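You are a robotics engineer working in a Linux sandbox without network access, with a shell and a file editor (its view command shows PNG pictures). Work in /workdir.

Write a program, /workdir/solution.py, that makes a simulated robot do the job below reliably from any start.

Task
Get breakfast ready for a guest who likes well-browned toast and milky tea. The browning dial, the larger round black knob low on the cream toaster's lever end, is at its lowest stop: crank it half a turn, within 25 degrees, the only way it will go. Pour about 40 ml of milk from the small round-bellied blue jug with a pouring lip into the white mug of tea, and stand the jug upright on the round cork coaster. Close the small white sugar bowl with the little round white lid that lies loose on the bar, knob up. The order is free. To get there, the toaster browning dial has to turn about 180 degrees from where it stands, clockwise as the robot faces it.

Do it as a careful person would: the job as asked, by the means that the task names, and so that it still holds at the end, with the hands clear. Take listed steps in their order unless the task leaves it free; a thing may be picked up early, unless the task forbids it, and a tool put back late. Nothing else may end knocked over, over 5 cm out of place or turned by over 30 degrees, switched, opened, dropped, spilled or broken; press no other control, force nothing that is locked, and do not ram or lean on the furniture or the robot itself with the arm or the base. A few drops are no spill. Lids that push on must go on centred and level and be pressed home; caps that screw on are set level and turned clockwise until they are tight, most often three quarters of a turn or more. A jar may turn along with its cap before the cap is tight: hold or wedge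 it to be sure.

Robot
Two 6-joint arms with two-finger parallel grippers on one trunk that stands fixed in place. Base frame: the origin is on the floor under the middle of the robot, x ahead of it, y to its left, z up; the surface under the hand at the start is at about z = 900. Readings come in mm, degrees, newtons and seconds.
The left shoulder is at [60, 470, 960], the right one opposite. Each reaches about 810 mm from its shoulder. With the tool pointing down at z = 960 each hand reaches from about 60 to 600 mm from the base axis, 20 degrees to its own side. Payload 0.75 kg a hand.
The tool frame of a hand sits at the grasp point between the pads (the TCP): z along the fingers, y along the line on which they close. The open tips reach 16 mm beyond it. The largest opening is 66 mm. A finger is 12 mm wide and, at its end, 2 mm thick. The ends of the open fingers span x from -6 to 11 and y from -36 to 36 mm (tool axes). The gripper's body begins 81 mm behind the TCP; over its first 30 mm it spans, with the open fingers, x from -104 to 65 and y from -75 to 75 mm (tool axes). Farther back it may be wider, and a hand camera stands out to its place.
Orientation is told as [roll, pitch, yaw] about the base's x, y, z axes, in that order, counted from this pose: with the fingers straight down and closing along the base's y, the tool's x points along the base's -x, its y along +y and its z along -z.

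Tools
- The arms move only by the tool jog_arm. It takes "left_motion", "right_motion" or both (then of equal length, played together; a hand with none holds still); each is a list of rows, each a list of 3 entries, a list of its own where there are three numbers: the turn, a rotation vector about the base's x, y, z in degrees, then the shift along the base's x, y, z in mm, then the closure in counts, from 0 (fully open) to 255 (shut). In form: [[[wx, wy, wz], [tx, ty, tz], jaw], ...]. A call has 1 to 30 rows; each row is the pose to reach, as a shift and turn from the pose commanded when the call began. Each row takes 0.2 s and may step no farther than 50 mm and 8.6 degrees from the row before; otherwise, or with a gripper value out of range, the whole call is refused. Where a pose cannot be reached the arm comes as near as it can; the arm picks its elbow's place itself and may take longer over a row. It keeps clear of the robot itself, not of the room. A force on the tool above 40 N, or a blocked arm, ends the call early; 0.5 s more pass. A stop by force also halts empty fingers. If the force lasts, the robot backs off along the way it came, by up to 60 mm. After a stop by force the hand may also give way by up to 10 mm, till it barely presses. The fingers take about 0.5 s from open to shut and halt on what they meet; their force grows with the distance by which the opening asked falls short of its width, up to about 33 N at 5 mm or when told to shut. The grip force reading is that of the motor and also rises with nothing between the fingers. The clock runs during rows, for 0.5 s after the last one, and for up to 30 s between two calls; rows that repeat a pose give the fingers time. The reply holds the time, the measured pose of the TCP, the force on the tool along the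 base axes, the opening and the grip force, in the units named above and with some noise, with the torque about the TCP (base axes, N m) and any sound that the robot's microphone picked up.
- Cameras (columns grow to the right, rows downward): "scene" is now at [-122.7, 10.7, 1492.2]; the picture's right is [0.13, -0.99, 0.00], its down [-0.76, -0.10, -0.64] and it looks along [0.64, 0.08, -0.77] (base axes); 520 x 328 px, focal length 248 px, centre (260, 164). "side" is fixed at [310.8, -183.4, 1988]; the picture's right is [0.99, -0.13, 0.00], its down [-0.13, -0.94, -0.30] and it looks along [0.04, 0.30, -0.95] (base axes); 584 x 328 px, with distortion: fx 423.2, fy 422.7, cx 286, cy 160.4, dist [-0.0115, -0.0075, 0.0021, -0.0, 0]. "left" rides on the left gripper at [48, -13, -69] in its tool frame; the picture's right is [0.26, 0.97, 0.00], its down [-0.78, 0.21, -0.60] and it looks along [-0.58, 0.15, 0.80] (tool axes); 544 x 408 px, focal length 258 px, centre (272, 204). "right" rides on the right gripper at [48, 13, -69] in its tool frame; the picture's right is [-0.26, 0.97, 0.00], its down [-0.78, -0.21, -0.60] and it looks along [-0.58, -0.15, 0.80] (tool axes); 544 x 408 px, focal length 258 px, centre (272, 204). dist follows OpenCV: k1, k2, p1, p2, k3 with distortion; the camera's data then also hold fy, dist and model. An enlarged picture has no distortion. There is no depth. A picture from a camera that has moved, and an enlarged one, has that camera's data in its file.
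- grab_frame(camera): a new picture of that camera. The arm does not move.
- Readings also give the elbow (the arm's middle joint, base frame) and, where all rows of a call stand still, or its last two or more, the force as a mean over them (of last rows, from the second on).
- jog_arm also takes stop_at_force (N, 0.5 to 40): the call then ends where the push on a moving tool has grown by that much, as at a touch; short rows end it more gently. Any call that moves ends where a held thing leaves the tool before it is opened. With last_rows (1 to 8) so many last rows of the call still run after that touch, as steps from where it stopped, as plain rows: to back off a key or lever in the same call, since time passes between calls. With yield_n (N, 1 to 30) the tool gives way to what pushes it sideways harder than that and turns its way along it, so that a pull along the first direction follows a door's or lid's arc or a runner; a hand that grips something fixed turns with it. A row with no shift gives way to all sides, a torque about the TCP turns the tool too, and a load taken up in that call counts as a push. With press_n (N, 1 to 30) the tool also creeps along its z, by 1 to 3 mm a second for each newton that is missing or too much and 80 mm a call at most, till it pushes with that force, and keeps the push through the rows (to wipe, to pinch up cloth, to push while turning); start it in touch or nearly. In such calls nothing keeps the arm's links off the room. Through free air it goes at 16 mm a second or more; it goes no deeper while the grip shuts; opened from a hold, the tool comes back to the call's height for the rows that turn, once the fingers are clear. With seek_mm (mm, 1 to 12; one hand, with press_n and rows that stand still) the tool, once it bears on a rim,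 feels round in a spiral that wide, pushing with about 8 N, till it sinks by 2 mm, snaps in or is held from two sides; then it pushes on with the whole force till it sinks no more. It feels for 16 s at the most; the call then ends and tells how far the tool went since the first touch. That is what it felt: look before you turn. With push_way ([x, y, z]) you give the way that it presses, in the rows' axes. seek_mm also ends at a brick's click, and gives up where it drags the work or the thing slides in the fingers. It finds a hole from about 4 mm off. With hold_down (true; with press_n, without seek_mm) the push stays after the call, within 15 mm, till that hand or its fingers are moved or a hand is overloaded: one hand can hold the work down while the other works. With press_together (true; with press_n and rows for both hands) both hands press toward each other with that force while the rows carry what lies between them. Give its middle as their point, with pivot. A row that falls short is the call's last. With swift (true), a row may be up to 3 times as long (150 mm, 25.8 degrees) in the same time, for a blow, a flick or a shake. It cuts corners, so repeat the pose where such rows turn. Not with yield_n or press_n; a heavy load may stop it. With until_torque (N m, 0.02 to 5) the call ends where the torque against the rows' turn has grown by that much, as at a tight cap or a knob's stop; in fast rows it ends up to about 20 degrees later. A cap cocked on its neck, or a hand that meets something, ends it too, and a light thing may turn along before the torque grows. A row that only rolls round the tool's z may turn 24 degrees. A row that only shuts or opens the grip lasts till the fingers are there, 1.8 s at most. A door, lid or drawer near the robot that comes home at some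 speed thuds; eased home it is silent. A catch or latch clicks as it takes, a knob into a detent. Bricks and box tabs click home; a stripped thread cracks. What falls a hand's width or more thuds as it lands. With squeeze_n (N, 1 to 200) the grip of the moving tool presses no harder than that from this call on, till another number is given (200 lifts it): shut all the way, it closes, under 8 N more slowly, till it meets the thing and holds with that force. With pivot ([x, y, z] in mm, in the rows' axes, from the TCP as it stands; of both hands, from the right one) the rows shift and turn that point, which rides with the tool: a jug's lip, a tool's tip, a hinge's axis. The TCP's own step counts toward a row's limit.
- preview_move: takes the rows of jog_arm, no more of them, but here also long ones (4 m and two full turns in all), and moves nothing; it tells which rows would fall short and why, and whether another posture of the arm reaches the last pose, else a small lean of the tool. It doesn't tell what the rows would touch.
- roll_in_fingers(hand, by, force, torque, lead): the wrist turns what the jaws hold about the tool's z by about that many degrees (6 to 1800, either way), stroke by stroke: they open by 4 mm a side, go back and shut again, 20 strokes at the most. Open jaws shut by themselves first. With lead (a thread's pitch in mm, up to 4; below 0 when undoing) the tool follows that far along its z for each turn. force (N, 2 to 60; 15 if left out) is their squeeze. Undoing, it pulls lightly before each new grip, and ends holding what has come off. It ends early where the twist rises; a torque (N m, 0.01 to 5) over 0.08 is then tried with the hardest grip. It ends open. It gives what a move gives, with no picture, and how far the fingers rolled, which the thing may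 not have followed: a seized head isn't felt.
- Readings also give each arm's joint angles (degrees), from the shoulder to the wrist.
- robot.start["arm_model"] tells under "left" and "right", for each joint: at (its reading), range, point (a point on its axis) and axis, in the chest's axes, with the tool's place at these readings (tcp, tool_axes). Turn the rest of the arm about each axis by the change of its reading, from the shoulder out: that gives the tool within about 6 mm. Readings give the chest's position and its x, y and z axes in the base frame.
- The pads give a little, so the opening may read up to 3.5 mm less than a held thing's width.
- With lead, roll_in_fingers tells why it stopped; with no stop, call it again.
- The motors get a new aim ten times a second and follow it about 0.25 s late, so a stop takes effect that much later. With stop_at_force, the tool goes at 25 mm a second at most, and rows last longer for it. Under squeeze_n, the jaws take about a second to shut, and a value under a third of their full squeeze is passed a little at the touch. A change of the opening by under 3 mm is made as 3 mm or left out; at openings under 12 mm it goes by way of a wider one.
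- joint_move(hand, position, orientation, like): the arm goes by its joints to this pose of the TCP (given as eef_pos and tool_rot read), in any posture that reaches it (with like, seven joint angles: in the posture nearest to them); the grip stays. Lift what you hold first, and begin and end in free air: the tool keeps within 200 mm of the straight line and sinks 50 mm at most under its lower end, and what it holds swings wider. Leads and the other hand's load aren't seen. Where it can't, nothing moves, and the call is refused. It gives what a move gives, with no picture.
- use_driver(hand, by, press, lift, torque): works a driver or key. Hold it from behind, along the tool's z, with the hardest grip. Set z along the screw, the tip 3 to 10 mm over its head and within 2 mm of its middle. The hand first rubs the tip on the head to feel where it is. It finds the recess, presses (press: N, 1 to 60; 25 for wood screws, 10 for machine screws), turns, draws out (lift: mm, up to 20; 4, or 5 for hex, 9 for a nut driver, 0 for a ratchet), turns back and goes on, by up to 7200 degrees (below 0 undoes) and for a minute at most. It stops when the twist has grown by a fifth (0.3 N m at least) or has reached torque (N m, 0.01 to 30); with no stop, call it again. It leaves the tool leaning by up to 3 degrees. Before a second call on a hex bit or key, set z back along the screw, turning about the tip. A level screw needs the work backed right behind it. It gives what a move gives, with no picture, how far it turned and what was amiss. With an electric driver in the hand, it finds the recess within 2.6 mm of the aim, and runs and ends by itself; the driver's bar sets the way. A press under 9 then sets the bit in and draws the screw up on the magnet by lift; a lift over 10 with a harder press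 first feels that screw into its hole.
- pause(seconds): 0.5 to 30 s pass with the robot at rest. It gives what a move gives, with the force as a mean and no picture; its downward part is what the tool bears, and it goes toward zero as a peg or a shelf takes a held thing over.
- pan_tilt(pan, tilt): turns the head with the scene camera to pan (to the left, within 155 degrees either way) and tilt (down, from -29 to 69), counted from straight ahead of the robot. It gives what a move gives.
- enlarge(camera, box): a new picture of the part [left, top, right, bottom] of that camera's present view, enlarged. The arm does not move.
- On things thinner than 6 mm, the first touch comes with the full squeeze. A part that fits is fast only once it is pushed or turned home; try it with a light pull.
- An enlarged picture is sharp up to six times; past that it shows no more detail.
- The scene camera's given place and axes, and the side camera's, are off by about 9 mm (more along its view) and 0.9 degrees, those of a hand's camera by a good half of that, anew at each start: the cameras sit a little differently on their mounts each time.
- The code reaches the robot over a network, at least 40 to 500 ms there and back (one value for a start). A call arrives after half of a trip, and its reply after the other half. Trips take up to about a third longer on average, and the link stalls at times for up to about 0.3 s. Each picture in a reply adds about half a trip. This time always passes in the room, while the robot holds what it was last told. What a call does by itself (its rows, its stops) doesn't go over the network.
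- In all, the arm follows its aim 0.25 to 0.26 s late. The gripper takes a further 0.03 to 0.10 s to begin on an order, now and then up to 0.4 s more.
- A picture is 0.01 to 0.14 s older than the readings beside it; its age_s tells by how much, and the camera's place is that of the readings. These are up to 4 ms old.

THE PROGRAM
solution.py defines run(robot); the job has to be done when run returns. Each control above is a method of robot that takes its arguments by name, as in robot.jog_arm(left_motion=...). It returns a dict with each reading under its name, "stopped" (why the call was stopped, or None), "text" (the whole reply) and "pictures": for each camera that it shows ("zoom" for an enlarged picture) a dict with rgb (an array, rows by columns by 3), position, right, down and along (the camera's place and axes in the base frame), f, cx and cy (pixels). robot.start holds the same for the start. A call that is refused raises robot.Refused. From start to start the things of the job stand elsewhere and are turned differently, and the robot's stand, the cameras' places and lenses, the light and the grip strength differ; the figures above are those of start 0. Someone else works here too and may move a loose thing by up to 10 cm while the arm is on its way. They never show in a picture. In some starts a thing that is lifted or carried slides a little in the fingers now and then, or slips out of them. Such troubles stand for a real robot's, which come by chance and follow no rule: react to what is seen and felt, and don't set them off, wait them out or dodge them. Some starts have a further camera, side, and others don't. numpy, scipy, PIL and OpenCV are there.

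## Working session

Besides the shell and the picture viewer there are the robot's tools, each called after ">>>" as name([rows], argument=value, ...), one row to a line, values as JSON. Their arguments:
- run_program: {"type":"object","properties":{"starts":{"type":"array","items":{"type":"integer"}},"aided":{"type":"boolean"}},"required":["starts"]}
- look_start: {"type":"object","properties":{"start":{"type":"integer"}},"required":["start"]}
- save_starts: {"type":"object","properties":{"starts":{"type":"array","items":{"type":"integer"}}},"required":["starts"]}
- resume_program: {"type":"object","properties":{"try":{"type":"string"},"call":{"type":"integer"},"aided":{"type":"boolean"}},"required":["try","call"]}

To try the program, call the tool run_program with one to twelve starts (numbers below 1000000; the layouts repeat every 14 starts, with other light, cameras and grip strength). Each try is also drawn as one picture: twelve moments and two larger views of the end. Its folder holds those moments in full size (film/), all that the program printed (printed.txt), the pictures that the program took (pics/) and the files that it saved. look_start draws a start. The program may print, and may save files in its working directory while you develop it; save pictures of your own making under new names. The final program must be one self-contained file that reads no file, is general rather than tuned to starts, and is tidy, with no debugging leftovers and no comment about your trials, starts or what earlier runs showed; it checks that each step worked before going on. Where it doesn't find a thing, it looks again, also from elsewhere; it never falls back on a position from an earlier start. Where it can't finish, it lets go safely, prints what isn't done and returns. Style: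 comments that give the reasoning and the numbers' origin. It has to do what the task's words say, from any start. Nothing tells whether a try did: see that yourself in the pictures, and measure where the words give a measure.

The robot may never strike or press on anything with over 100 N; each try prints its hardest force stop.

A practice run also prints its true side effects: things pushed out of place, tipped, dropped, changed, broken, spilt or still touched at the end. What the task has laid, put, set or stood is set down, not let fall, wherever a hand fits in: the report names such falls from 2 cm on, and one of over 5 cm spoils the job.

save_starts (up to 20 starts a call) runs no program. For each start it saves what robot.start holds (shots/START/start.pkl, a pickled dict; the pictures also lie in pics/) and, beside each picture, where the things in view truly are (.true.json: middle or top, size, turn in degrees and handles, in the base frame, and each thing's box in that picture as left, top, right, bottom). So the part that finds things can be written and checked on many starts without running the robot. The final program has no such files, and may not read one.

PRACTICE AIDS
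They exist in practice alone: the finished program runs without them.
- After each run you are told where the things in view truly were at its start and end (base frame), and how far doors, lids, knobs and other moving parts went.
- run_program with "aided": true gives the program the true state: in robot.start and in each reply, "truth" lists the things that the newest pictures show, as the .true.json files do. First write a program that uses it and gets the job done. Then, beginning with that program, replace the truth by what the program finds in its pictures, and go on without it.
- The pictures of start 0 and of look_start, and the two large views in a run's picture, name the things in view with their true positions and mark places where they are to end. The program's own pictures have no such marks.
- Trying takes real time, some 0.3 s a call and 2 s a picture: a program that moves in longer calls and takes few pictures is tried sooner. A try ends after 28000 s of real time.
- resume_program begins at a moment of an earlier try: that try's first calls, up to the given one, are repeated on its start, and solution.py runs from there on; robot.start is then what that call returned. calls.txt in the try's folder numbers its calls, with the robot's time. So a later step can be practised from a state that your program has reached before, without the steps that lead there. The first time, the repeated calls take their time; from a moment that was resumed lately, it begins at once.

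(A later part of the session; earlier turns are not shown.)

```bash
cd /workdir && cat src/e_things.py src/h_dial.py src/i_lid.py
```

```text
# --------------------------------------------------- things and finding them

class Thing:
    """One thing of the job, and where it was last seen.

    blueness: the range of its second tone. Blue glaze gives 0.7 to 1.5, white
    china and the toaster about 0, cork -0.7; the colour cast adds up to 0.3.
    blocks: upright rounded boxes that cover it, as centre x, y, half sizes x, y,
    corner radius and height. spheres: cover it while it is carried. mass: about, in kg.
    """

    def __init__(self, name, shape, blueness, blocks, spheres=(), mass=0, plain=None):
        self.name, self.shape, self.blueness, self.mass = name, shape, blueness, mass
        self.blocks, self.spheres = np.array(blocks, float), np.array(spheres, float)
        self.plain = plain or shape  # without handle and lip, to find it however it is turned
        self.pose, self.seen = None, False
        self.doubt = np.array([3, 3, 0.5, 0.3, 0.3, 2 if plain else 0.7])  # of its pose on the map

    def has_colour(self, picture, pose):
        points, _, _ = picture.outline(self.plain, pose)
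        pixels, _ = picture.project(points)
        body = cv2.fillConvexPoly(np.zeros_like(picture.hidden), cv2.convexHull(np.int32(pixels)), 1) > picture.hidden
        return body.any() and self.blueness[0] < np.median(picture.tones[body, 1]) < self.blueness[1]

    def identify(self, picture, pose, cov):
        """The fit near that pose, with the heading found afresh; None if it isn't this thing."""
        fit = locate(picture, self.plain, pose, cov)
        if self.plain is not self.shape and fit.quality > 0.3:
            angles = np.arange(0, 360, 2.5)
            scores = np.array([evidence(picture, self.shape, fit.pose @ rz(a)) for a in angles])
            cov = cov + spread(0, 0, 0, 0, 0, 8)
            fits = [Fit(picture, self.shape, fit.pose @ rz(a), pose @ rz(a), cov, (3, 2, 1.5, 1, 1))
                    for a in angles[peaks(angles[:, None], scores, 4, 15)]]
            fit = max(fits, key=lambda f: evidence(picture, self.shape, f.pose))
        return fit if fit.quality > 0.55 and fit.seen > 0.35 and self.has_colour(picture, fit.pose) else None

    def candidates(self, picture, height, count=3):
        """The likeliest places in a wide picture, over all of the bar that the arms reach."""
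        places, scores = [], []
        offsets = grid(around_zero(72, 4), around_zero(72, 4), [0])
        # The outline hardly changes within a cell of 144 mm.
        for x, y in grid(np.arange(280, 720, 144), around_zero(580, 144)):
            cell = shift(x, y, height)
            places.append(origin(cell) + offsets)
            scores.append(rate(picture, self.plain, cell, offsets, 3))
        places, scores = np.vstack(places), np.concatenate(scores)
        poses = [shift(*places[i]) for i in peaks(places, scores, 2 * count, 35) if scores[i] > 0.1]
        return [pose for pose in poses if self.has_colour(picture, pose)][:count]


def job_things():
    white, ring = (-0.5, 0.5), [(x, y) for x in (-18, 18) for y in (-18, 18)]
    return [
        Thing("mug", MUG, white, [(0, 0, 0, 0, 39, 95), (55, 0, 13, 0, 8, 85)], plain=Turned(MUG_PROFILE, WHITE)),
        Thing("jug", JUG, (0.4, 3), [(0, 0, 0, 0, 38, 100), (55, 0, 14, 0, 7, 92)], plain=Turned(JUG_PROFILE, BLUE),
              spheres=[(0, 0, 37, 37), (0, 0, 72, 29), (52, 0, 66, 24), (-30, 0, 92, 9)]
              + [(0.8 * x, 0.8 * y, 10, 10) for x, y in ring], mass=0.3),
        Thing("sugar bowl", BOWL, white, [(0, 0, 0, 0, 45, 65)]),
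        # The toaster is 170 wide, 270 long and 190 high; its lever stands out 27 at the top.
        Thing("toaster", PANEL, (-0.6, 0.5), [(135, 30, 105, 55, 30, 195), (-12, 30, 10, 12, 5, 172)]),
        Thing("lid", LID, white, [(0, 0, 0, 0, 39, 18), (0, 0, 0, 0, 10, 36)],
              spheres=[(1.1 * x, 1.1 * y, 11, 11) for x, y in ring], mass=0.05),
        Thing("coaster", COASTER, (-2, -0.15), [(0, 0, 0, 0, 50, 6)])]


class Camera:
    """Wide and close views through one of the robot's cameras."""

    def __init__(self, robot, name, place, lean):
        """place makes a Picture of a picture's data; lean is the degrees by which its axes may be off."""
        self.robot, self.name, self.place, self.lean = robot, name, place, lean
        self.data = robot.grab_frame(camera=name)["pictures"][name]
        self.whole = place(self.data)

    def doubt(self, pose, aside, turned):
        """Covariance of a thing's pose in these pictures, given how far it may be shifted and turned.

        Along the line of sight, the camera's own error and the blur of the
        edges, which changes a thing's size by up to 2 %, add about 16 mm.
        """
        ray = np.r_[unit(origin(pose) - self.whole.eye), 0, 0, 0]
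        return spread(aside, aside, aside / 2, self.lean, self.lean, turned) + 16 ** 2 * np.outer(ray, ray)

    def enlarged(self, centre, zoom):
        half = self.whole.size / zoom / 2
        centre = np.clip(centre, half, self.whole.size - half)
        box = [int(round(v)) for v in (*(centre - half), *(centre + half))]
        return self.robot.enlarge(camera=self.name, box=box)["pictures"]["zoom"]

    def close_up(self, point, radius=80):
        centre, depth = self.whole.project(point)
        zoom = np.clip(self.whole.size[1] * depth / (2 * radius * self.whole.f), 1, 6)  # 6: sharp up to there
        return self.place(self.enlarged(centre, zoom))

    @cached_property
    def wide(self):
        """The whole view, with the band that shows the bar pieced together from enlargements."""
        if self.whole.eye[2] < COUNTER + 450:  # from this near, the plain view is fine enough
            return self.whole
        zoom = 2.5
        size = np.int32(self.whole.size * zoom)
        data = {**self.data, **{key: self.data[key] * zoom for key in ("f", "cx", "cy")}}
        data["rgb"] = cv2.resize(self.whole.rgb, tuple(size), interpolation=cv2.INTER_CUBIC)
        row = self.whole.project([450, 0, COUNTER + 40])[0][1]
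        for share in (0.2, 0.5, 0.8):
            tile = self.enlarged(np.array([share * self.whole.size[0], row]), zoom)
            k = data["f"] / tile["f"]
            warp = np.array([[k, 0, data["cx"] - k * tile["cx"]], [0, k, data["cy"] - k * tile["cy"]]])
            cv2.warpAffine(np.asarray(tile["rgb"]), warp, tuple(size), data["rgb"], cv2.INTER_LINEAR,
                           cv2.BORDER_TRANSPARENT)
        return self.place(data)


# -------------------------------------------------------------------- dial

class Dial:
    """Turns the browning dial in strokes, and reads its white mark after each.

    The dial is only 38 mm above the bar, too low for a level hand. So the fingers
    dip by 30 degrees, the most at which the hand stays clear of the toaster's
    lever, and the hand swings on a cone about the dial's axis.
    """

    name = "the dial"
    GOAL, NEAR_ENOUGH = 180, 8  # the task allows 25
    DIP, GAP = 30, 2.0  # gap: from the fingers' upper corners to the toaster
    ROLLS = np.arange(-30, 36, 5)  # farther round, the hand comes within 10 mm of the bar

    def __init__(self, bar, milk):
        self.bar, self.toaster, self.milk = bar, bar.toaster, milk
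        self.mark, self.turned = None, 0.0

    def tool(self, roll, back=0):
        """The way back rises steeply, to lift the wrist over what stands behind it."""
        axis = self.toaster.pose @ shift(0, 0, DIAL_HEIGHT) @ rx(roll)
        return axis @ shift(-self.GAP - 0.7 * back, 0, 1 + 0.7 * back) @ pointing(0, self.DIP) @ shift(1.1, 0, -16)

    def plan(self):
        """The best free stroke: its first and last roll, the roll to come and go at, the arm and its wrist's bend."""
        plans = []
        for arm in self.bar.arms:
            for bent in (-1, 1):
                q = arm.solve(np.stack([self.tool(self.ROLLS, back) for back in (0, 10, 35, 70)]), bent)
                ease = np.minimum(arm.slack(q) + 3, self.bar.clearance(arm, q, ignore=[self.toaster]))
                for i, j in zip(*np.triu_indices(len(self.ROLLS), 3)):
                    entry = i + ease[:, i:j + 1].min(0).argmax()
                    least = min(ease[:2, i:j + 1].min(), ease[:, entry].min())
                    strokes = np.ceil(self.GOAL / (self.ROLLS[j] - self.ROLLS[i]))
                    if least > 7:
                        plans.append((min(least, 16) - 3 * strokes, *self.ROLLS[[i, j, entry]], arm, bent))
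        return plans and max(plans, key=lambda plan: plan[0])[1:]

    def read_mark(self, picture):
        """Follows the white line that runs from 3 to 10 mm out on the dial's face."""
        angles = np.arange(0, 360, 2)
        face = self.toaster.pose @ shift(-DIAL_DEPTH, 0, DIAL_HEIGHT)
        pixels, _ = picture.project(apply(face @ rx(angles), [(0, 0, r) for r in np.arange(4.5, 9)]))
        light = np.sort(picture.sample(pixels)[..., 0] - 9 * ~picture.shows(pixels), 1)[:, 1:-1].mean(1)
        light = np.maximum(light - np.median(light), 0)
        if light.max() < 0.15:  # even in the hand's shadow it gives 0.4
            raise Trouble("the dial's mark is not to be seen")
        off = wrap(angles - angles[light.argmax()])
        mark = angles[light.argmax()] + np.average(off, weights=light ** 2 * (abs(off) < 25))
        if self.mark is not None:
            self.turned += wrap(mark - self.mark)
        self.mark = mark

    def swing(self, arm, start, end, back, pace):
        if abs(end - start) > 1:
            arm.follow(arm.solve(self.tool(np.linspace(start, end, 13)[1:], back)), pace)

    def lack(self):
        return f"the dial has turned {self.turned:.0f} degrees" * bool(abs(self.GOAL - self.turned) > self.NEAR_ENOUGH)

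    def do(self):
        bar = self.bar
        bar.need(self.toaster)
        plan = self.plan()
        if not plan:
            # The hand is 180 wide, and the jug's handle stands 75 off its axis.
            if not bar.jug.seen or abs(bar.jug.pose[1, 3] - self.toaster.pose[1, 3]) > 180:
                raise Blocked("there is no room for a hand at the dial")
            bar.need(bar.mug, bar.coaster)
            self.milk.do(lambda places: abs(places[:, 1, 3] - self.toaster.pose[1, 3]) > 190)
            return
        first, last, entry, arm, bent = plan
        bar.travel(arm, self.tool(entry, 110), bent)
        arm.set_jaw(AJAR)
        for back in (45, 10):
            bar.expect(arm, self.toaster)
            arm.glide(self.tool(entry, back), 10)
        self.read_mark(bar.expect(arm, self.toaster))
        roll = entry
        for _ in range(16):
            if not self.lack():
                break
            rest = self.GOAL - self.turned
            stroke = rest / np.ceil(abs(rest) / (last - first + 3))
            start = (first + last - stroke) / 2
            self.swing(arm, roll, start, 10, 25)
            bar.expect(arm, self.toaster)
            arm.glide(self.tool(start), 5)
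            bar.expect(arm, self.toaster)
            arm.settle(self.tool(start), (0, 0, 12))
            arm.set_jaw(SHUT)
            roll = start + stroke * (arm.width > 12)  # narrower, the fingers have missed the dial
            self.swing(arm, start, roll, 0, 18)
            arm.set_jaw(AJAR)
            arm.glide(self.tool(roll, 10), 8)
            self.read_mark(bar.expect(arm, self.toaster))
        self.swing(arm, roll, entry, 10, 25)
        bar.withdraw(arm)


# --------------------------------------------------------------------- lid

class Lid:
    """Takes the lid by its knob and sets it into the sugar bowl, whose mouth is 1.4 mm wider all round."""

    name = "the lid"

    def __init__(self, bar):
        self.bar, self.lid, self.bowl = bar, bar.lid, bar.bowl

    def seat(self):
        return shift(*apply(self.bowl.pose, [0, 0, SEAT]))

    def tool(self, azimuth, dip):
        """The knob's widest part, at a height of 30.5, lies 7 mm behind the fingers' ends."""
        return shift(0, 0, 30.5) @ pointing(azimuth, dip) @ shift(-3, 0, -9)

    def best(self, arm, place, dip):
        """Ease and azimuth of the best way for that hand to stand over that place."""
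        azimuths = np.arange(-180, 180, 10)
        tools = shift(*origin(place)) @ self.tool(azimuths, dip)
        q = arm.solve(np.stack([tools, tools @ shift(0, 0, -100)]), 1)
        ease = np.minimum(np.minimum(arm.slack(q), 30), self.bar.clearance(arm, q, ignore=[self.lid])).min(0)
        ease = ease - 0.03 * abs(q[0, :, 3]) - 0.03 * abs(q[0, :, 5])  # the wrist is truest near its middle
        return ease.max(), azimuths[ease.argmax()]

    def plan(self):
        plans = []
        for arm in self.bar.arms:
            for dip in (50, 60, 70, 80):
                (take, first), (leave, second) = (self.best(arm, place, dip) for place in (self.lid.pose, self.seat()))
                plans.append((min(take, leave) - 0.1 * abs(dip - 65), arm, dip, first, second))
        ease, *plan = max(plans, key=lambda plan: plan[0])
        if ease < -3:
            raise Blocked("no hand reaches both the lid and the sugar bowl")
        return plan

    def lack(self):
        """A lid that rests on the rim with its flange stands 3.5 mm too high and leans by 5 degrees."""
        bar = self.bar
        bar.need(self.lid, self.bowl)
        if apart(self.lid.pose, self.bowl.pose) > 45:
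            return "the lid is not on the sugar bowl"
        camera = bar.head()
        picture = bar.confirm(camera, self.bowl)
        if picture:
            picture.hidden[3:-3, 3:-3], picture.gradients = 0, {}
            fit = locate(bar.screen(picture, self.lid, self.seat()), LID, self.seat(), camera.doubt(self.seat(), 4, 1) + spread(0, 0, 2, 3, 3, 0))
            offset = norm(np.cross(fit.step[:3], unit(origin(fit.pose) - picture.eye)))
            if offset > 2.8 or lean(fit.pose) > 3.5:
                return "the lid lies askew on the sugar bowl"
        return ""

    def do(self):
        bar, lid = self.bar, self.lid
        arm, dip, first, second = self.plan()
        tool = self.tool(first, dip)
        bar.take(arm, lid, lambda: shift(*origin(lid.pose)) @ tool, tool[:3, 2], (12, 24))

        def place():
            return self.seat() @ rz(second + 90 - bearing(inv(arm.grip)[:3, 1]))

        def above(height, aside=0):
            return shift(*rotate(rz(second), [-0.4 * abs(aside), aside, height])) @ place() @ inv(arm.grip)

        # The lid hides what is under it, so the hand first looks at the bowl from beside it.
        sides = arm.solve(np.array([above(25, aside) for aside in (-70, 70)]))
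        room = np.minimum(arm.slack(sides), bar.clearance(arm, sides, arm.grip, lid, [self.bowl]))
        bar.travel(arm, arm.true(sides[room.argmax()]))
        bar.check_grip(arm)
        bar.expect(arm, self.bowl)
        arm.glide(above(22), 10)
        bar.check_grip(arm)
        bar.confirm(bar.head(), self.bowl)
        bar.sight(arm, self.bowl, 0.05)
        bar.leave(arm, place())
```

```bash
cd /workdir && cat src/b_shapes.py src/c_fit.py
```

```text
# ------------------------------------------------------------------ shapes
# A shape tells which edges it shows to an eye: points on them, their outward
# normals, and which of them have the background on the outer side. Its tint is
# the way in which it differs from that background (lighter, bluer, greener).

def smoothed(points, pieces, kind):
    points = np.asarray(points, float)
    knots = np.r_[0, np.cumsum(norm(np.diff(points, axis=0), axis=1) ** 0.7)]
    places = np.arange((len(points) - 1) * pieces + 1) / pieces
    return kind(knots, points)(np.interp(places, np.arange(len(points)), knots))


class Turned:
    """A body turned about z, perhaps with a handle toward +x and a lip toward -x.

    profile: (radius, height) up the outside and down the inside.
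    handle: (x, height) along its middle; tube: its half thickness and half width.
    lip: how far it stands out, its angular half width, the height where it begins.
    """

    FINE = 4  # cells per mm in the tables that tell inside from outside

    def __init__(self, profile, tint, handle=None, tube=None, lip=None):
        self.tint, self.tube, self.lip = unit(tint), tube, lip
        profile = smoothed(profile, 5, PchipInterpolator)
        self.radius, self.height = profile.max(0)
        self.middle = np.array([0, 0, self.height / 2])
        r, z = profile.T[..., None]
        a = np.radians(np.arange(0, 361, 5))
        r = r + self.bulge(a, z)
        self.skins = [np.stack([r * np.cos(a), r * np.sin(a), z + 0 * a], -1)]
        self.section = np.zeros((150 * self.FINE, 100 * self.FINE), np.uint8)
        closed = np.r_[profile, [[0, profile[-1, 1]], [0, profile[0, 1]]]]
        cv2.fillPoly(self.section, [np.int32(closed * self.FINE * 16)], 1, shift=4)
        if handle:
            line = smoothed(handle, 8, CubicSpline)
            middle = np.insert(line, 1, 0, axis=1)[:, None]
            across = np.cross([0, -1, 0], unit(np.gradient(middle, axis=0)))
            a = np.radians(np.arange(0, 361, 20))[:, None]
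            self.skins.append(middle + across * tube[0] * np.cos(a) - np.array([0, tube[1], 0]) * np.sin(a))
            drawn = cv2.polylines(np.ones_like(self.section), [np.int32(line * self.FINE * 16)], False, 0, shift=4)
            self.from_handle = cv2.distanceTransform(drawn, cv2.DIST_L2, 5) / self.FINE
        self.normals = [unit(np.cross(np.gradient(s, axis=1), np.gradient(s, axis=0))) for s in self.skins]
        self.parts = [s[::3, ::2].reshape(-1, 3) for s in self.skins]

    def bulge(self, angle, z):
        if not self.lip:
            return 0 * angle * z
        size, width, begin = self.lip
        aside = wrap(np.degrees(angle) - 180)
        rise = np.clip((z - begin) / (self.height - begin), 0, 1.2)
        return size * np.exp(-(aside / width) ** 2) * rise ** 1.2

    def inside(self, points):
        x, y, z = np.moveaxis(points, -1, 0)
        r = np.hypot(x, y) - self.bulge(np.arctan2(y, x), z)
        rows, columns = self.section.shape
        row, at_r, at_x = (np.clip(v * self.FINE + 0.5, 0, n - 1).astype(int)
                           for v, n in ((z, rows), (r, columns), (x, columns)))
        hit = self.section[row, at_r] > 0
        if self.tube:
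            hit |= np.hypot(self.from_handle[row, at_x] / self.tube[0], y / self.tube[1]) < 1
        return hit & (z >= 0)

    def edges(self, eye, gap):
        # An edge lies wherever the skin turns away from the eye.
        found = []
        for skin, normal in zip(self.skins, self.normals):
            facing = np.sum(normal * (skin - eye), -1)
            both = np.dstack([skin, normal])
            for di, dj in ((1, 0), (0, 1)):
                here, there = facing[:len(facing) - di, :facing.shape[1] - dj], facing[di:, dj:]
                i, j = np.nonzero(here * there < 0)
                share = (here[i, j] / (here[i, j] - there[i, j]))[:, None]
                found.append(both[i, j] * (1 - share) + both[i + di, j + dj] * share)
        found = np.vstack(found)
        _, sparse = np.unique(np.round(found[:, :3] / gap) @ [1, 1e3, 1e6], return_index=True)
        points, normals = found[sparse, :3], unit(found[sparse, 3:])
        rays = unit(eye - points) * np.r_[0.5, 2:130:2][:, None, None]
        seen = ~self.inside(points + 0.7 * normals + rays).any(0)
        outer = ~self.inside(points + 1.2 * normals - rays).any(0)
        return points[seen], normals[seen], outer[seen]


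class Lines:
    """Straight edges, each as its two ends and a direction out of the thing."""

    def __init__(self, lines, tint):
        self.tint, self.lines = unit(tint), np.array(lines, float)

    def edges(self, eye, gap):
        points, normals = [], []
        for start, end, out in self.lines:
            count = int(norm(end - start) / gap) + 1
            along = start + (end - start) * (np.arange(count)[:, None] + 0.5) / count
            normal = unit(np.cross(end - start, along - eye))
            points.append(along)
            normals.append(normal * np.sign(normal @ out)[:, None])
        points = np.vstack(points)
        return points, np.vstack(normals), np.ones(len(points), bool)


class Silhouettes:
    """The outer edges of several shapes of one tint, each with its pose."""

    def __init__(self, middle, *members):
        self.members, self.tint, self.middle = members, members[0][0].tint, np.array(middle, float)

    def edges(self, eye, gap):
        found = []
        for shape, pose in self.members:
            points, normals, outer = shape.edges(apply(inv(pose), eye), 0.7 * gap)
            found.append((apply(pose, points[outer]), rotate(pose, normals[outer]), outer[outer]))
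        return [np.concatenate(column) for column in zip(*found)]


# The crockery's measures are those of its outlines in calibrated pictures.
WHITE, BLUE, CORK, BLACK = (1, 0.7, 0), (0, 1, 0), (1, -0.5, 0), (-1, 0, 0)
JUG_PROFILE = [
    (20, 0), (26.4, 0), (27.8, 1.5), (31.1, 10.9), (34.4, 21.2), (37.3, 35), (36.1, 46.9), (32.5, 62.2),
    (30.2, 73.2), (29.2, 81.6), (29.8, 91), (31, 98.4), (30.6, 99.4), (29.4, 100), (28.3, 99.4), (27.8, 98.2),
    (26.6, 91), (25.8, 82), (26.3, 73), (28.2, 62), (32.3, 46.9), (34.4, 34), (31.8, 21), (24, 5)]
MUG_PROFILE = [
    (25, 0), (32.7, 0), (36.3, 2), (37.6, 5.6), (38.4, 45), (39.1, 85), (39.2, 93), (38.3, 94.2), (36.7, 95),
    (35.8, 94.3), (35.1, 93), (34.1, 85), (33.7, 45), (33, 10)]
JUG = Turned(JUG_PROFILE, BLUE, tube=(4.1, 6.5), lip=(8.4, 19.7, 67.6), handle=[
    (27.6, 75.3), (35.3, 83.2), (46.1, 87.7), (65, 79.9), (71, 62.5), (62.9, 44.9), (50, 32.1), (33, 23.4)])
MUG = Turned(MUG_PROFILE, WHITE, tube=(4.5, 7.5), handle=[
    (37.9, 72.6), (44.6, 79), (53.7, 80.4), (66.7, 69.6), (70, 53.6), (64.1, 38.5), (52.2, 23.8), (36, 17.5)])
BOWL = Turned([
    (20, 0), (28.4, 0), (28.6, 0.9), (29.5, 4.2), (35, 12), (42.4, 23.1), (44.4, 33.7), (41.8, 45.7),
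    (38.9, 54.8), (37.9, 58.2), (38.8, 63.3), (38.3, 64.3), (36.4, 65), (35.2, 64), (34.4, 62.5), (33.9, 58.1),
    (36.4, 53.3), (40, 40)], WHITE)
LID = Turned([
    (28, 0), (32.2, 0), (33, 1), (33, 6), (34, 7), (38.3, 7), (38.9, 8.6), (38.3, 10.3), (30.1, 13.5),
    (18.1, 17.3), (8.2, 19.5), (5.9, 20.6), (5.1, 23.7), (7.5, 26.6), (9.8, 30.5), (8.4, 34.5), (5.1, 36),
    (0, 36)], WHITE)
SEAT = 58.0  # height of the lid's underside when its brim lies on the bowl's rim
COASTER = Turned([(40, 0), (49, 0), (50, 1), (50, 5), (49, 6), (40, 6)], CORK)


# The toaster is known by the black parts of its lever end: dial, cancel button,
# the lever's slot and the plinth. The origin is on the bar below the dial, in
# the plane of that end; x goes into the toaster.
DIAL_HEIGHT, DIAL_RADIUS, DIAL_DEPTH = 38.0, 11.8, 9.8
DIAL = Turned([(9, 0), (11.5, 0), (DIAL_RADIUS, 0.3), (11.4, 5), (11.1, 8.6), (9.9, DIAL_DEPTH), (0, DIAL_DEPTH)], BLACK)
BUTTON = Turned([(3, 0), (6, 0), (6.3, 0.3), (6.3, 3), (5.1, 4.2), (0, 4.2)], BLACK)
PANEL = Silhouettes(
    (0, 20, 50), (DIAL, shift(0, 0, DIAL_HEIGHT) @ ry(-90)), (BUTTON, shift(0, 60, 38.5) @ ry(-90)),
    (Lines([[(-0.7, 33.7, 73), (-0.7, 33.7, 120), (0, 1, 0)], [(-0.7, 26.3, 73), (-0.7, 26.3, 120), (0, -1, 0)],
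            [(-0.7, 27.3, 72.8), (-0.7, 32.7, 72.8), (0, 0, -1)], [(0, -10, 16.6), (0, 70, 16.6), (0, 0, 1)]], BLACK),
     np.eye(4)))


def finger_points(points, width):
    """Both fingers' points in the tool frame; y is given from the pad outward."""
    return [(np.array(points, float) + [0, width / 2, 0]) * [1, side, 1] for side in (1, -1)]


def finger_edges(width):
    """The outline of the fingers' front halves, measured like the crockery."""
    ends = [(8.6, 2, 16), (15.7, 16.5, -18), (7.6, -0.1, 16), (-0.1, -0.1, 16.2), (-1.1, -0.1, 16.2), (-23, 6, -45)]
    lines = []
    for side, p in zip((1, -1), finger_points(ends, width)):
        lines += [(p[0], p[1], (1, side, 0)), (p[2], p[3], (0, -side, 1)), (p[4], p[5], (-1, -side, 0))]
    return Lines(lines, BLACK)


def finger_parts(width):
    """Convex pieces that cover the fingers: the blades and their roots."""
    blade = [(9, 0, 16), (9, 2, 16), (-1, 0, 16), (-1, 2, 16), (22, 5, -45), (22, 28, -45), (-23, 6, -45),
             (-23, 28, -45)]
    root = [(16, 3, -18), (16, 16, -18), (29, 5, -37), (29, 24, -37), (30, 6, -52), (30, 26, -52), (-26, 7, -55),
            (-26, 30, -55), (10, 7, -70), (10, 30, -70), (-26, 9, -85), (-26, 30, -85)]
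    return finger_points(blade, width) + finger_points(root, width)


# ------------------------------------------------ fitting shapes to pictures

def camera_pose(data):
    pose = shift(*data["position"])
    pose[:3, :3] = np.transpose([data["right"], data["down"], data["along"]])
    return pose


class Picture:
    """A picture, its camera's pose, and a mask of what is not to be looked at."""

    def __init__(self, data, pose):
        self.rgb, self.pose = np.asarray(data["rgb"]), pose
        self.f, self.centre = data["f"], np.array([data["cx"], data["cy"]])
        self.size = np.array(self.rgb.shape[1::-1])
        # Differences of logarithms don't depend on brightness or colour cast.
        red, green, blue = cv2.split(np.log(cv2.GaussianBlur(np.float32(self.rgb), (0, 0), 0.8) + 20))
        self.tones = np.dstack([(red + green + blue) / 3, 1.5 * (blue - red), 1.5 * (green - (red + blue) / 2)])
        self.hidden = np.ones(self.rgb.shape[:2], np.uint8)
        self.hidden[3:-3, 3:-3] = 0
        self.gradients = {}

    @property
    def eye(self):
        return origin(self.pose)

    def project(self, points):
        local = apply(inv(self.pose), points)
        depth = np.maximum(local[..., 2], 1)
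        return self.centre + self.f * local[..., :2] / depth[..., None], depth

    def hide(self, pose, parts):
        for part in parts:
            pixels, depth = self.project(apply(pose, part))
            if np.any(depth > 3):
                hull = cv2.convexHull(np.int32(np.clip(pixels[depth > 3], -2e4, 2e4)))
                cv2.fillConvexPoly(self.hidden, hull, 1)
                cv2.polylines(self.hidden, [hull], True, 1, 6)
        self.gradients = {}

    def shows(self, pixels):
        u, v = np.moveaxis(np.clip(pixels, 0, self.size - 1).astype(int), -1, 0)
        return self.hidden[v, u] == 0

    def sample(self, pixels):
        return cv2.remap(self.tones, np.float32(pixels - 0.5), None, cv2.INTER_LINEAR,
                         borderMode=cv2.BORDER_REPLICATE)

    def outline(self, shape, pose, gap=2.0):
        """The shape's edges: points, normals in the picture, and which are outer."""
        points, normals, outer = shape.edges(apply(inv(pose), self.eye), gap)
        return apply(pose, points), unit(rotate(inv(self.pose) @ pose, normals)[:, :2]), outer

    def slopes(self, coarse):
        """The tones' gradients along the columns and rows, at 1/coarse the size."""
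        if coarse not in self.gradients:
            tones = self.tones
            if coarse > 1:
                tones = cv2.resize(cv2.GaussianBlur(tones, (0, 0), 0.7 * coarse), None, fx=1 / coarse, fy=1 / coarse,
                                   interpolation=cv2.INTER_AREA)
            slopes = np.dstack(np.gradient(tones, axis=(1, 0)))
            slopes[cv2.resize(self.hidden, tones.shape[1::-1], interpolation=cv2.INTER_NEAREST) > 0] = 0
            slopes[[0, -1]] = slopes[:, [0, -1]] = 0
            self.gradients[coarse] = slopes
        return self.gradients[coarse]


def tint_bonus(change, tint):
    """1 for an edge whose inner side has the thing's tint, down to 0.1 for the reverse."""
    return 0.55 + 0.45 * np.clip(2 * unit(change) @ tint, -1, 1)


def rate(picture, shape, pose, offsets, step):
    """For each offset, the share of the shape's edges that have a match within about `step`."""
    points, normals, outer = picture.outline(shape, pose, max(3.0, step))
    local = apply(inv(picture.pose), points)
    coarse = max(1, round(0.7 * step * picture.f / max(np.median(local[:, 2]), 20)))
    slopes = picture.slopes(coarse)
    offsets, score = rotate(inv(picture.pose), offsets), 0
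    for point, (nu, nv), is_outer in zip(local, normals, outer):
        moved = point + offsets
        pixels = (picture.centre + picture.f * moved[:, :2] / np.maximum(moved[:, 2:], 1)) / coarse
        u, v = np.clip(pixels, 0, np.array(slopes.shape[1::-1]) - 1).astype(int).T
        du, dv = np.split(slopes[v, u], 2, axis=1)
        across, along = -(nu * du + nv * dv), nu * dv - nv * du
        power = np.sum(across ** 2, 1)
        match = power / (power + 4 * np.sum(along ** 2, 1) + 0.03 ** 2)  # 0.03: well over the grain
        score = score + (match * tint_bonus(across, shape.tint) if is_outer else match)
    return score / len(points)


def nearest_edges(picture, pixels, normals, outer, tint, reach):
    """Pixels to the best edge along each normal, and how clear that edge is (0 to 1)."""
    step = max(0.5, reach / 16)
    offsets = around_zero(reach + step, step)
    lines = pixels[:, None] + offsets[:, None] * normals[:, None]
    aside = 1.5 * normals[:, None, ::-1] * [-1, 1]
    tones = sum(picture.sample(lines + k * aside) for k in (-1, 0, 1)) / 3
    change, offsets = (tones[:, :-2] - tones[:, 2:]) / (2 * step), offsets[1:-1]
    strength = norm(change, axis=-1) * np.where(outer[:, None], tint_bonus(change, tint), 1)
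    before, here, after = strength[:, :-2], strength[:, 1:-1], strength[:, 2:]
    offsets, peak = offsets[1:-1], (here >= before) & (here > after)
    best = np.argmax(peak * np.sqrt(here) * np.exp(-0.8 * (offsets / reach) ** 2), 1)
    before, here, after, peak = (a[np.arange(len(best)), best] for a in (before, here, after, peak))
    fine = np.clip(0.5 * (before - after) / np.minimum(before - 2 * here + after, -1e-9), -0.5, 0.5)
    return offsets[best] + step * fine, peak * np.clip((here - 0.008) / 0.03, 0, 1)


def evidence(picture, shape, pose):
    """Edges that have a match count for the pose, those in view without one against it."""
    points, normals, outer = picture.outline(shape, pose)
    pixels, depth = picture.project(points)
    scale = picture.f / np.median(depth)
    miss, clear = nearest_edges(picture, pixels, normals, outer, shape.tint, max(2, 2.5 * scale))
    return np.sum((np.sqrt(clear) * np.exp(-(miss / scale / 1.3) ** 2) - 0.4) * picture.shows(pixels))


class Fit:
    """A shape's pose in a picture, pulled from `start` onto the nearest edges.

    prior, cov: the pose that was expected and its uncertainty. `quality` is the
    share of the edges in view that match within 0.6 mm, `seen` the share in view.
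    """

    def __init__(self, picture, shape, start, prior, cov, reaches=(5, 4, 3, 2, 1.5, 1, 1)):
        self.pose, self.cov, self.quality, self.seen = start, cov, 0.0, 0.0
        weight = inv(cov)
        for reach in reaches:
            points, normals, outer = picture.outline(shape, self.pose)
            pixels, depth = picture.project(points)
            shown = picture.shows(pixels)
            if shown.sum() < 12:
                self.quality = 0.0
                break
            points, normals, outer, pixels, depth = (a[shown] for a in (points, normals, outer, pixels, depth))
            # How many pixels each edge point moves along its normal per mm of the thing.
            slant = np.sum(normals * (pixels - picture.centre), 1)
            gain = rotate(picture.pose, np.c_[picture.f * normals, -slant]) / depth[:, None]
            scale = norm(gain, axis=1)
            miss, clear = nearest_edges(picture, pixels, normals, outer, shape.tint, max(2, reach * np.median(scale)))
            miss, gain = miss / scale, gain / scale[:, None]
            slope = np.c_[gain, np.radians(np.cross(points - origin(self.pose), gain))]
            pull, step = weight @ step_between(self.pose, prior), np.zeros(6)
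            for width in reach / np.array([2, 3, 4, 4]):
                # Stray edges count for little; neighbours share their errors, hence the 4.
                trust = clear / (1 + ((miss - slope @ step) / width) ** 2) ** 2 / max(width, 0.5) ** 2 / 4
                self.cov = inv((slope.T * trust) @ slope + weight)
                step = self.cov @ ((slope.T * trust) @ miss + pull)
            self.pose, self.seen = nudge(self.pose, step), shown.mean()
            self.quality = np.mean(clear * (abs(miss - slope @ step) < 0.6))
        self.step = step_between(prior, self.pose)
        self.surprise = np.sqrt(self.step @ weight @ self.step)  # in standard deviations

    def merit(self):
        return self.quality * np.sqrt(self.seen) - 0.004 * self.surprise ** 2


def peaks(places, scores, count, apart):
    """Indices of the best scores whose places lie at least `apart` from each other."""
    scores, best = scores.copy(), []
    for _ in range(count):
        best.append(int(scores.argmax()))
        scores[norm(places - places[best[-1]], axis=1) < apart] = -np.inf
    return best


def locate(picture, shape, prior, cov):
    """The best fit within three standard deviations of the prior pose."""
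    middle = apply(prior, shape.middle)
    to_middle = lever(middle - origin(prior))
    place_cov = (to_middle @ cov @ to_middle.T)[:3, :3]
    ray = unit(middle - picture.eye)
    side = unit(np.cross(ray, picture.pose[:3, 1]))
    axes = np.array([side, np.cross(ray, side), ray])
    reach = np.minimum(3 * np.sqrt(np.diag(axes @ place_cov @ axes.T)), 60)
    starts = [prior]
    if reach.max() > 5:
        in_depth = max(3, 0.025 * norm(middle - picture.eye))  # changes the apparent size by 2.5 %
        offsets = grid(*map(around_zero, reach, (2, 2, in_depth))) @ axes
        scores = rate(picture, shape, prior, offsets, 2)
        # Give each offset the turn that most likely comes with it.
        likely = cov @ to_middle[:3].T @ inv(place_cov)
        starts += [nudge(prior, likely @ offsets[i]) for i in peaks(offsets, scores, 3, 6)]
    return max((Fit(picture, shape, start, prior, cov) for start in starts), key=Fit.merit)
```

```bash
cd /workdir && cat tmp/dev.py tmp/watchdog.py tmp/dbg.py tmp/x20.py; ls runs | tail -30
```

```text
import pickle, time, builtins, traceback
np.set_printoptions(suppress=True,linewidth=220,precision=1,legacy='1.25')
LOG=[]; _detail=open('detail.txt','w',buffering=1)
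def note(*a): builtins.print(SPY.n if SPY else 0,*a,file=_detail)
def print(*a,**k): builtins.print(SPY.n if SPY else 0,*[x.replace('; the commanded pose is now the measured one','').replace(' (the readings are from after the stop)','') if isinstance(x,str) else x for x in a],**k); note('>>',*a)
class Spy:
    def __init__(s,r): s.r=r; s.start=r.start; s.Refused=r.Refused; s.n=0; s.t=0; s.real={}
    def __getattr__(s,name):
        def f(**k):
            t0=time.time(); r=getattr(s.r,name)(**k); s.n+=1; s.real[name]=s.real.get(name,0)+time.time()-t0; s.t=r.get('t',s.t)
            if r.get('stopped'): note('STOPPED',r['stopped'])
            if 'heard' in r['text']: note([l for l in r['text'].split('\n') if 'heard' in l])
            LOG.append(('call',s.n,name,k,{a:b for a,b in r.items() if a not in('truth',)})); return r
        return f
SPY=None
_locate=locate
def locate(picture,shape,prior,cov):
    f=_locate(picture,shape,prior,cov)
    name=([k for k in ('JUG','MUG','BOWL','LID','COASTER','PANEL') if globals()[k] is shape]+['plain'])[0]
    LOG.append(('fit',SPY.n,name,dict(f=picture.f,cx=picture.centre[0],cy=picture.centre[1]),picture.pose,np.packbits(picture.hidden),prior,cov,f.pose,f.quality))
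    note('  fit',name,'hand' if picture.f<400 else 'head',sys._getframe(1).f_code.co_name,'q%.2f s%.2f z%.1f'%(f.quality,f.seen,f.surprise),f.step)
    return f
import sys
def spy(cls,name,after,loud=False):
    old=getattr(cls,name)
    def new(self,*a,**k):
        r=old(self,*a,**k); (print if loud else note)(name,*after(self,r,*a,**k)); return r
    setattr(cls,name,new)
spy(Arm,'settle',lambda s,r,pose,point=(0,0,0),w=1:(apply(s.pose,point)-apply(pose,point),step_between(pose,s.pose)[3:]))
spy(Arm,'touch_down',lambda s,r,pose:(step_between(pose,s.pose),))
spy(Arm,'set_jaw',lambda s,r,j:(j,s.width))
spy(Arm,'calibrate',lambda s,r:(r,step_between(s.mount,s.camera)))
spy(Dial,'read_mark',lambda s,r,p:(round(s.mark),round(s.turned)))
spy(Dial,'plan',lambda s,r:(r and (r[:3],r[3].side,r[4]),))
spy(Lid,'plan',lambda s,r:(r[0].side,r[1:]))
spy(Milk,'measure',lambda s,r,*a:(r,s.first_level,'ml %.1f tilt %.1f'%(s.poured,s.tilt)))
_take=Bar.take
def take(self,arm,thing,tool,way,w):
    g=inv(thing.pose)@tool(); print('take',thing.name,arm.side,origin(thing.pose)[:2],'dip',round(lean(g)-90),'aside',round(wrap(bearing(g[:3,2])-180))); _take(self,arm,thing,tool,way,w); note('grip vs plan',step_between(inv(g),arm.grip))
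Bar.take=take
_pour=Milk.pour
def pour(self,hold):
    print('pour',np.array(self.best_pour(hold))); _pour(self,hold); print('poured %.1f tilt %.1f'%(self.poured,self.tilt))
Milk.pour=pour
_tl=tea_level
def tea_level(p,m):
    r=_tl(p,m); LOG.append(('tea',SPY.n,p.pose,np.packbits(p.hidden),m,r)); note('  tea',r); return r
spy(Bar,'travel',lambda s,r,arm,goal,bent=1:(arm.side,step_between(goal,arm.pose),'clear',s.clearance(arm,arm.q,arm.grip,arm.held).round()))
spy(Bar,'update',lambda s,r:[(t.name,t.seen,None if t.pose is None else origin(t.pose)) for t in s.things])
spy(Bar,'begin',lambda s,r:[(t.name,t.seen,None if t.pose is None else origin(t.pose)) for t in s.things])
_run=run
def devrun(robot,body):
    global SPY
    SPY=Spy(robot); t=time.time()
    try: body(SPY)
    finally: pickle.dump(LOG,open('log.pkl','wb')); print('robot t',round(SPY.t),'real',round(time.time()-t),'cpu',round(time.process_time()))
def run(robot): devrun(robot,_run)
import threading as _th, os as _os, sys as _sys, faulthandler as _fh
def _bark():
    print('WATCHDOG: real time limit', flush=True); _fh.dump_traceback(file=_sys.stdout); _os._exit(3)
_w=_th.Timer(4800,_bark); _w.daemon=True; _w.start()
def true_pose(t):
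    off={'milk jug':18.5,'mug':19.}.get(t['name'],0)
    return shift(t['centre'][0],t['centre'][1],900)@rz(t['yaw'])@shift(-off,0,0)
def draw(p,items,scale=1):
    im=cv2.resize(p.rgb,None,fx=scale,fy=scale,interpolation=cv2.INTER_CUBIC)
    for shape,pose in items:
        P,N,o=p.outline(shape,pose); uv,_=p.project(P); sh=p.shows(uv)
        for (u,v),oo,s in zip(uv*scale-.5,o,sh):
            if abs(u)<5000 and abs(v)<5000: cv2.circle(im,(int(round(u)),int(round(v))),1 if scale>1 else 0,(255,255,0) if not s else (255,0,0) if oo else (0,255,0),-1)
    return im
def show(name,p,items,scale=1): cv2.imwrite(name,draw(p,items,scale)[...,::-1])
def body(robot):
    bar=Bar(robot); milk=Milk(bar); bar.begin(); jug=bar.jug
    for trial,aside in enumerate((47,25,47,0,47,25)):
        if not jug.seen: print('jug lost'); break
        H=[h for h in milk.holds if h.dip==45 and abs(h.aside)==aside]
        e=[milk.effort_at(h,jug.pose[None])[0] for h in H]
        if min(e)>30: print('no hold',aside); continue
        hold=H[np.argmin(e)]; arm=hold.arm; phase='take'; out=[]
        try:
            _take(bar,arm,jug,lambda: jug.pose@hold.tool, rotate(jug.pose,hold.way),(52,63))
            out.append(arm.width)
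            for phase,d in (('z',(0,0,14)),('x',(14,0,0)),('y',(0,14,0))):
                g=arm.grip; up=arm.solve(shift(*d)@arm.pose)-arm.q+arm.aim; a0=arm.aim
                up=arm.inverse(shift(*(2*np.array(d)))@arm.forward(a0),1) if phase=='z' else up
                arm.send([up,up,a0,a0]*5); bar.check_grip(arm)
                s=step_between(inv(g),inv(arm.grip)); out.append(f'{phase}: {norm(s[:3]):.1f}mm {norm(s[3:]):.1f}deg w{arm.width}')
            phase='down'; place=bar.taken_from; bar.leave(arm,place)
            print(trial,arm.side,hold.aside,*out)
        except Trouble as t:
            print(trial,arm.side,hold.aside,*out,'| in',phase,str(t)[:70]); bar.let_go()
        bar.find(jug,bar.head())
def run(robot): devrun(robot,body)
005_start2
005_start3
005_start5
006_start3
006_start9
007_start0
007_start2
008_start0
009_start0
009_start2
010_start2
010_start5
011_start0
011_start11
011_start5
011_start9
012_start5
013_start15
013_start16
013_start17
013_start18
013_start19
013_start20
013_start21
013_start22
013_start24
013_start26
013_start27
014_start21
014_start5
```

```bash
cd /workdir && ls runs/014_start5 runs/014_start5/film && cat runs/014_start5/printed.txt && grep -v '^[0-9]* *fit' runs/014_start5/detail.txt | cut -c1-220 | head -120
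```

```text
runs/014_start5:
calls.txt
detail.txt
film
film.png
log.pkl
pics
printed.txt
solution.py

runs/014_start5/film:
00_0s.png
01_18s.png
02_42s.png
03_64s.png
04_78s.png
05_98s.png
06_114s.png
07_144s.png
08_171s.png
09_211s.png
10_245s.png
11_282s.png
49 0 left -47 59.8 z: 0.1mm 0.1deg w59.8 x: 0.0mm 0.1deg w59.8 y: 0.0mm 0.1deg w59.8
81 1 left -25 58.5 z: 0.2mm 0.1deg w58.5 x: 0.6mm 2.2deg w57.1 y: 3.0mm 3.7deg w57.1
99 2 left -47 59.2 | in z the left arm was stopped: stopped in row 4 (left hand): the held thing
131 3 right 0 | in take the fingers closed to 13.9 mm, which doesn't fit the jug
168 4 left -47 59.2 z: 4.6mm 2.7deg w60.9 x: 0.5mm 0.4deg w60.9 y: 0.2mm 0.3deg w60.9
192 5 left -25 60.5 z: 0.3mm 0.1deg w61.2 x: 1.8mm 1.7deg w60.9 y: 0.1mm 0.5deg w60.9 | in down the left arm was stopped: stopped in row 1 (left hand): the held thing
206 robot t 278 real 514 cpu 31
1 calibrate True [-1.5  3.5  5.  -0.1  0.  -0. ]
3 calibrate True [-4.9  1.9 -2.7  0.1 -0.  -0.1]
17 update ('mug', True, array([551.2, 112.1, 900. ])) ('jug', True, array([399.5, 172.1, 900. ])) ('sugar bowl', True, array([468.9, -40.9, 900. ])) ('toaster', True, array([516.5, 341.4, 900. ])) ('lid', True, array([ 4
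17 begin ('mug', True, array([551.2, 112.1, 900. ])) ('jug', True, array([399.5, 172.1, 900. ])) ('sugar bowl', True, array([468.9, -40.9, 900. ])) ('toaster', True, array([516.5, 341.4, 900. ])) ('lid', True, array([ 45
20 travel left [ 0.3 -0.4 -2.   0.4 -0.1  0.1] clear 67.0
26 settle [ 0.4  0.3 -0.1] [ 0.3 -0.2 -0. ]
28 settle [ 0.3 -0.5  0.3] [-0.2  0.1  0.3]
29 settle [0.  0.1 0.5] [-0.2  0.1  1. ]
30 set_jaw 255 59.8
42 settle [ 0.2  0.7 -1.8] [ 0.5  0.  -0.3]
44 touch_down [ 0.5 -1.2 -0.  -0.4 -0.6 -0.1]
45 set_jaw 0 66.0
49 travel left [-0.3  1.3 -0.8  0.1  0.2  0.2] clear 247.0
49 >> 0 left -47 59.8 z: 0.1mm 0.1deg w59.8 x: 0.0mm 0.1deg w59.8 y: 0.0mm 0.1deg w59.8
54 travel left [ 2.4 -2.5 -1.2 -0.6 -0.6 -0.5] clear 59.0
56 settle [-0.1  0.6 -0.4] [-0.6 -0.2 -0.3]
58 settle [0.3 0.  0.4] [-0.9 -0.  -0. ]
60 settle [-0.3  0.7  0.1] [-0.2  0.1 -0.2]
61 set_jaw 255 58.5
74 settle [ 0.7  0.1 -0.2] [ 0.3 -0.2 -0.5]
76 touch_down [-0.4  0.2 -0.6 -0.4 -0.3 -0.9]
77 set_jaw 0 66.0
81 travel left [ 0.2 -0.2 -0.8  0.  -0.1 -0.3] clear 246.0
81 >> 1 left -25 58.5 z: 0.2mm 0.1deg w58.5 x: 0.6mm 2.2deg w57.1 y: 3.0mm 3.7deg w57.1
86 travel left [ 0.  -0.8 -2.1  0.2  0.1 -0.1] clear 67.0
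88 settle [ 0.  -0.6  0.3] [-0.3  0.3 -0. ]
90 settle [-0.   0.3  0. ] [-0.2 -0.2  0.5]
94 settle [ 1.   0.5 -0.3] [-0.8 -0.6  0.5]
95 set_jaw 255 59.2
99 STOPPED stopped in row 4 (left hand): the held thing left the tool; the commanded pose is now the measured one
99 >> 2 left -47 59.2 | in z the left arm was stopped: stopped in row 4 (left hand): the held thing
100 set_jaw 100 40.1
102 set_jaw 0 66.0
105 travel left [-0.3 -0.3 -0.6  0.1  0.2 -0. ] clear 246.0
110 travel right [ 0.9  1.2  3.9  0.6 -0.4  0.1] clear 73.0
117 settle [-5.9 -8.6 -3.9] [-0.2 -0.3 -0.1]
124 settle [-18.2 -27.4 -14.3] [ 0.3 -0.1  0.2]
130 settle [-20.3 -32.2  -3.9] [ 1.1 -0.7  0.1]
131 set_jaw 255 13.9
131 >> 3 right 0 | in take the fingers closed to 13.9 mm, which doesn't fit the jug
132 set_jaw 100 39.8
134 set_jaw 0 66.0
137 travel right [-1.6 -1.2 -1.1  0.3  0.2 -0.3] clear 296.0
142 travel left [ 0.6 -1.1 -1.3  0.  -0.  -0.2] clear 67.0
145 settle [ 0.4  1.2 -1.4] [ 0.4 -0.   0.4]
147 settle [ 0.1 -0.6 -0.7] [ 0.   0.1 -0. ]
148 settle [ 0.4 -0.1 -0.9] [0.  0.1 0.4]
149 set_jaw 255 59.2
161 settle [ 0.6  0.2 -1.5] [-0.2 -0.  -0.1]
163 touch_down [ 1.  -0.2 -0.3  0.5 -1.1 -0.9]
164 set_jaw 0 66.0
168 travel left [-0.5 -0.2 -0.1 -0.1  0.2  0.2] clear 247.0
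168 >> 4 left -47 59.2 z: 4.6mm 2.7deg w60.9 x: 0.5mm 0.4deg w60.9 y: 0.2mm 0.3deg w60.9
173 travel left [-0.1 -0.4 -0.6  0.4 -0.1  0.2] clear 64.0
175 settle [ 0.3 -0.6  1.2] [-0.2 -0.4  0.1]
177 settle [-0.5 -0.3  0.1] [-0.5  0.1  0.2]
179 settle [-0.4  0.7 -1. ] [-0.4 -0.1  0.4]
180 set_jaw 255 58.5
192 STOPPED stopped in row 1 (left hand): the held thing left the tool; the commanded pose is now the measured one
192 >> 5 left -25 60.5 z: 0.3mm 0.1deg w61.2 x: 1.8mm 1.7deg w60.9 y: 0.1mm 0.5deg w60.9 | in down the left arm was stopped: stopped in row 1 (left hand): the held thing
193 set_jaw 100 40.1
195 set_jaw 0 66.0
198 travel left [-0.7  0.1 -0.7 -0.1  0.3  0.1] clear 247.0
206 >> robot t 278 real 514 cpu 31
```

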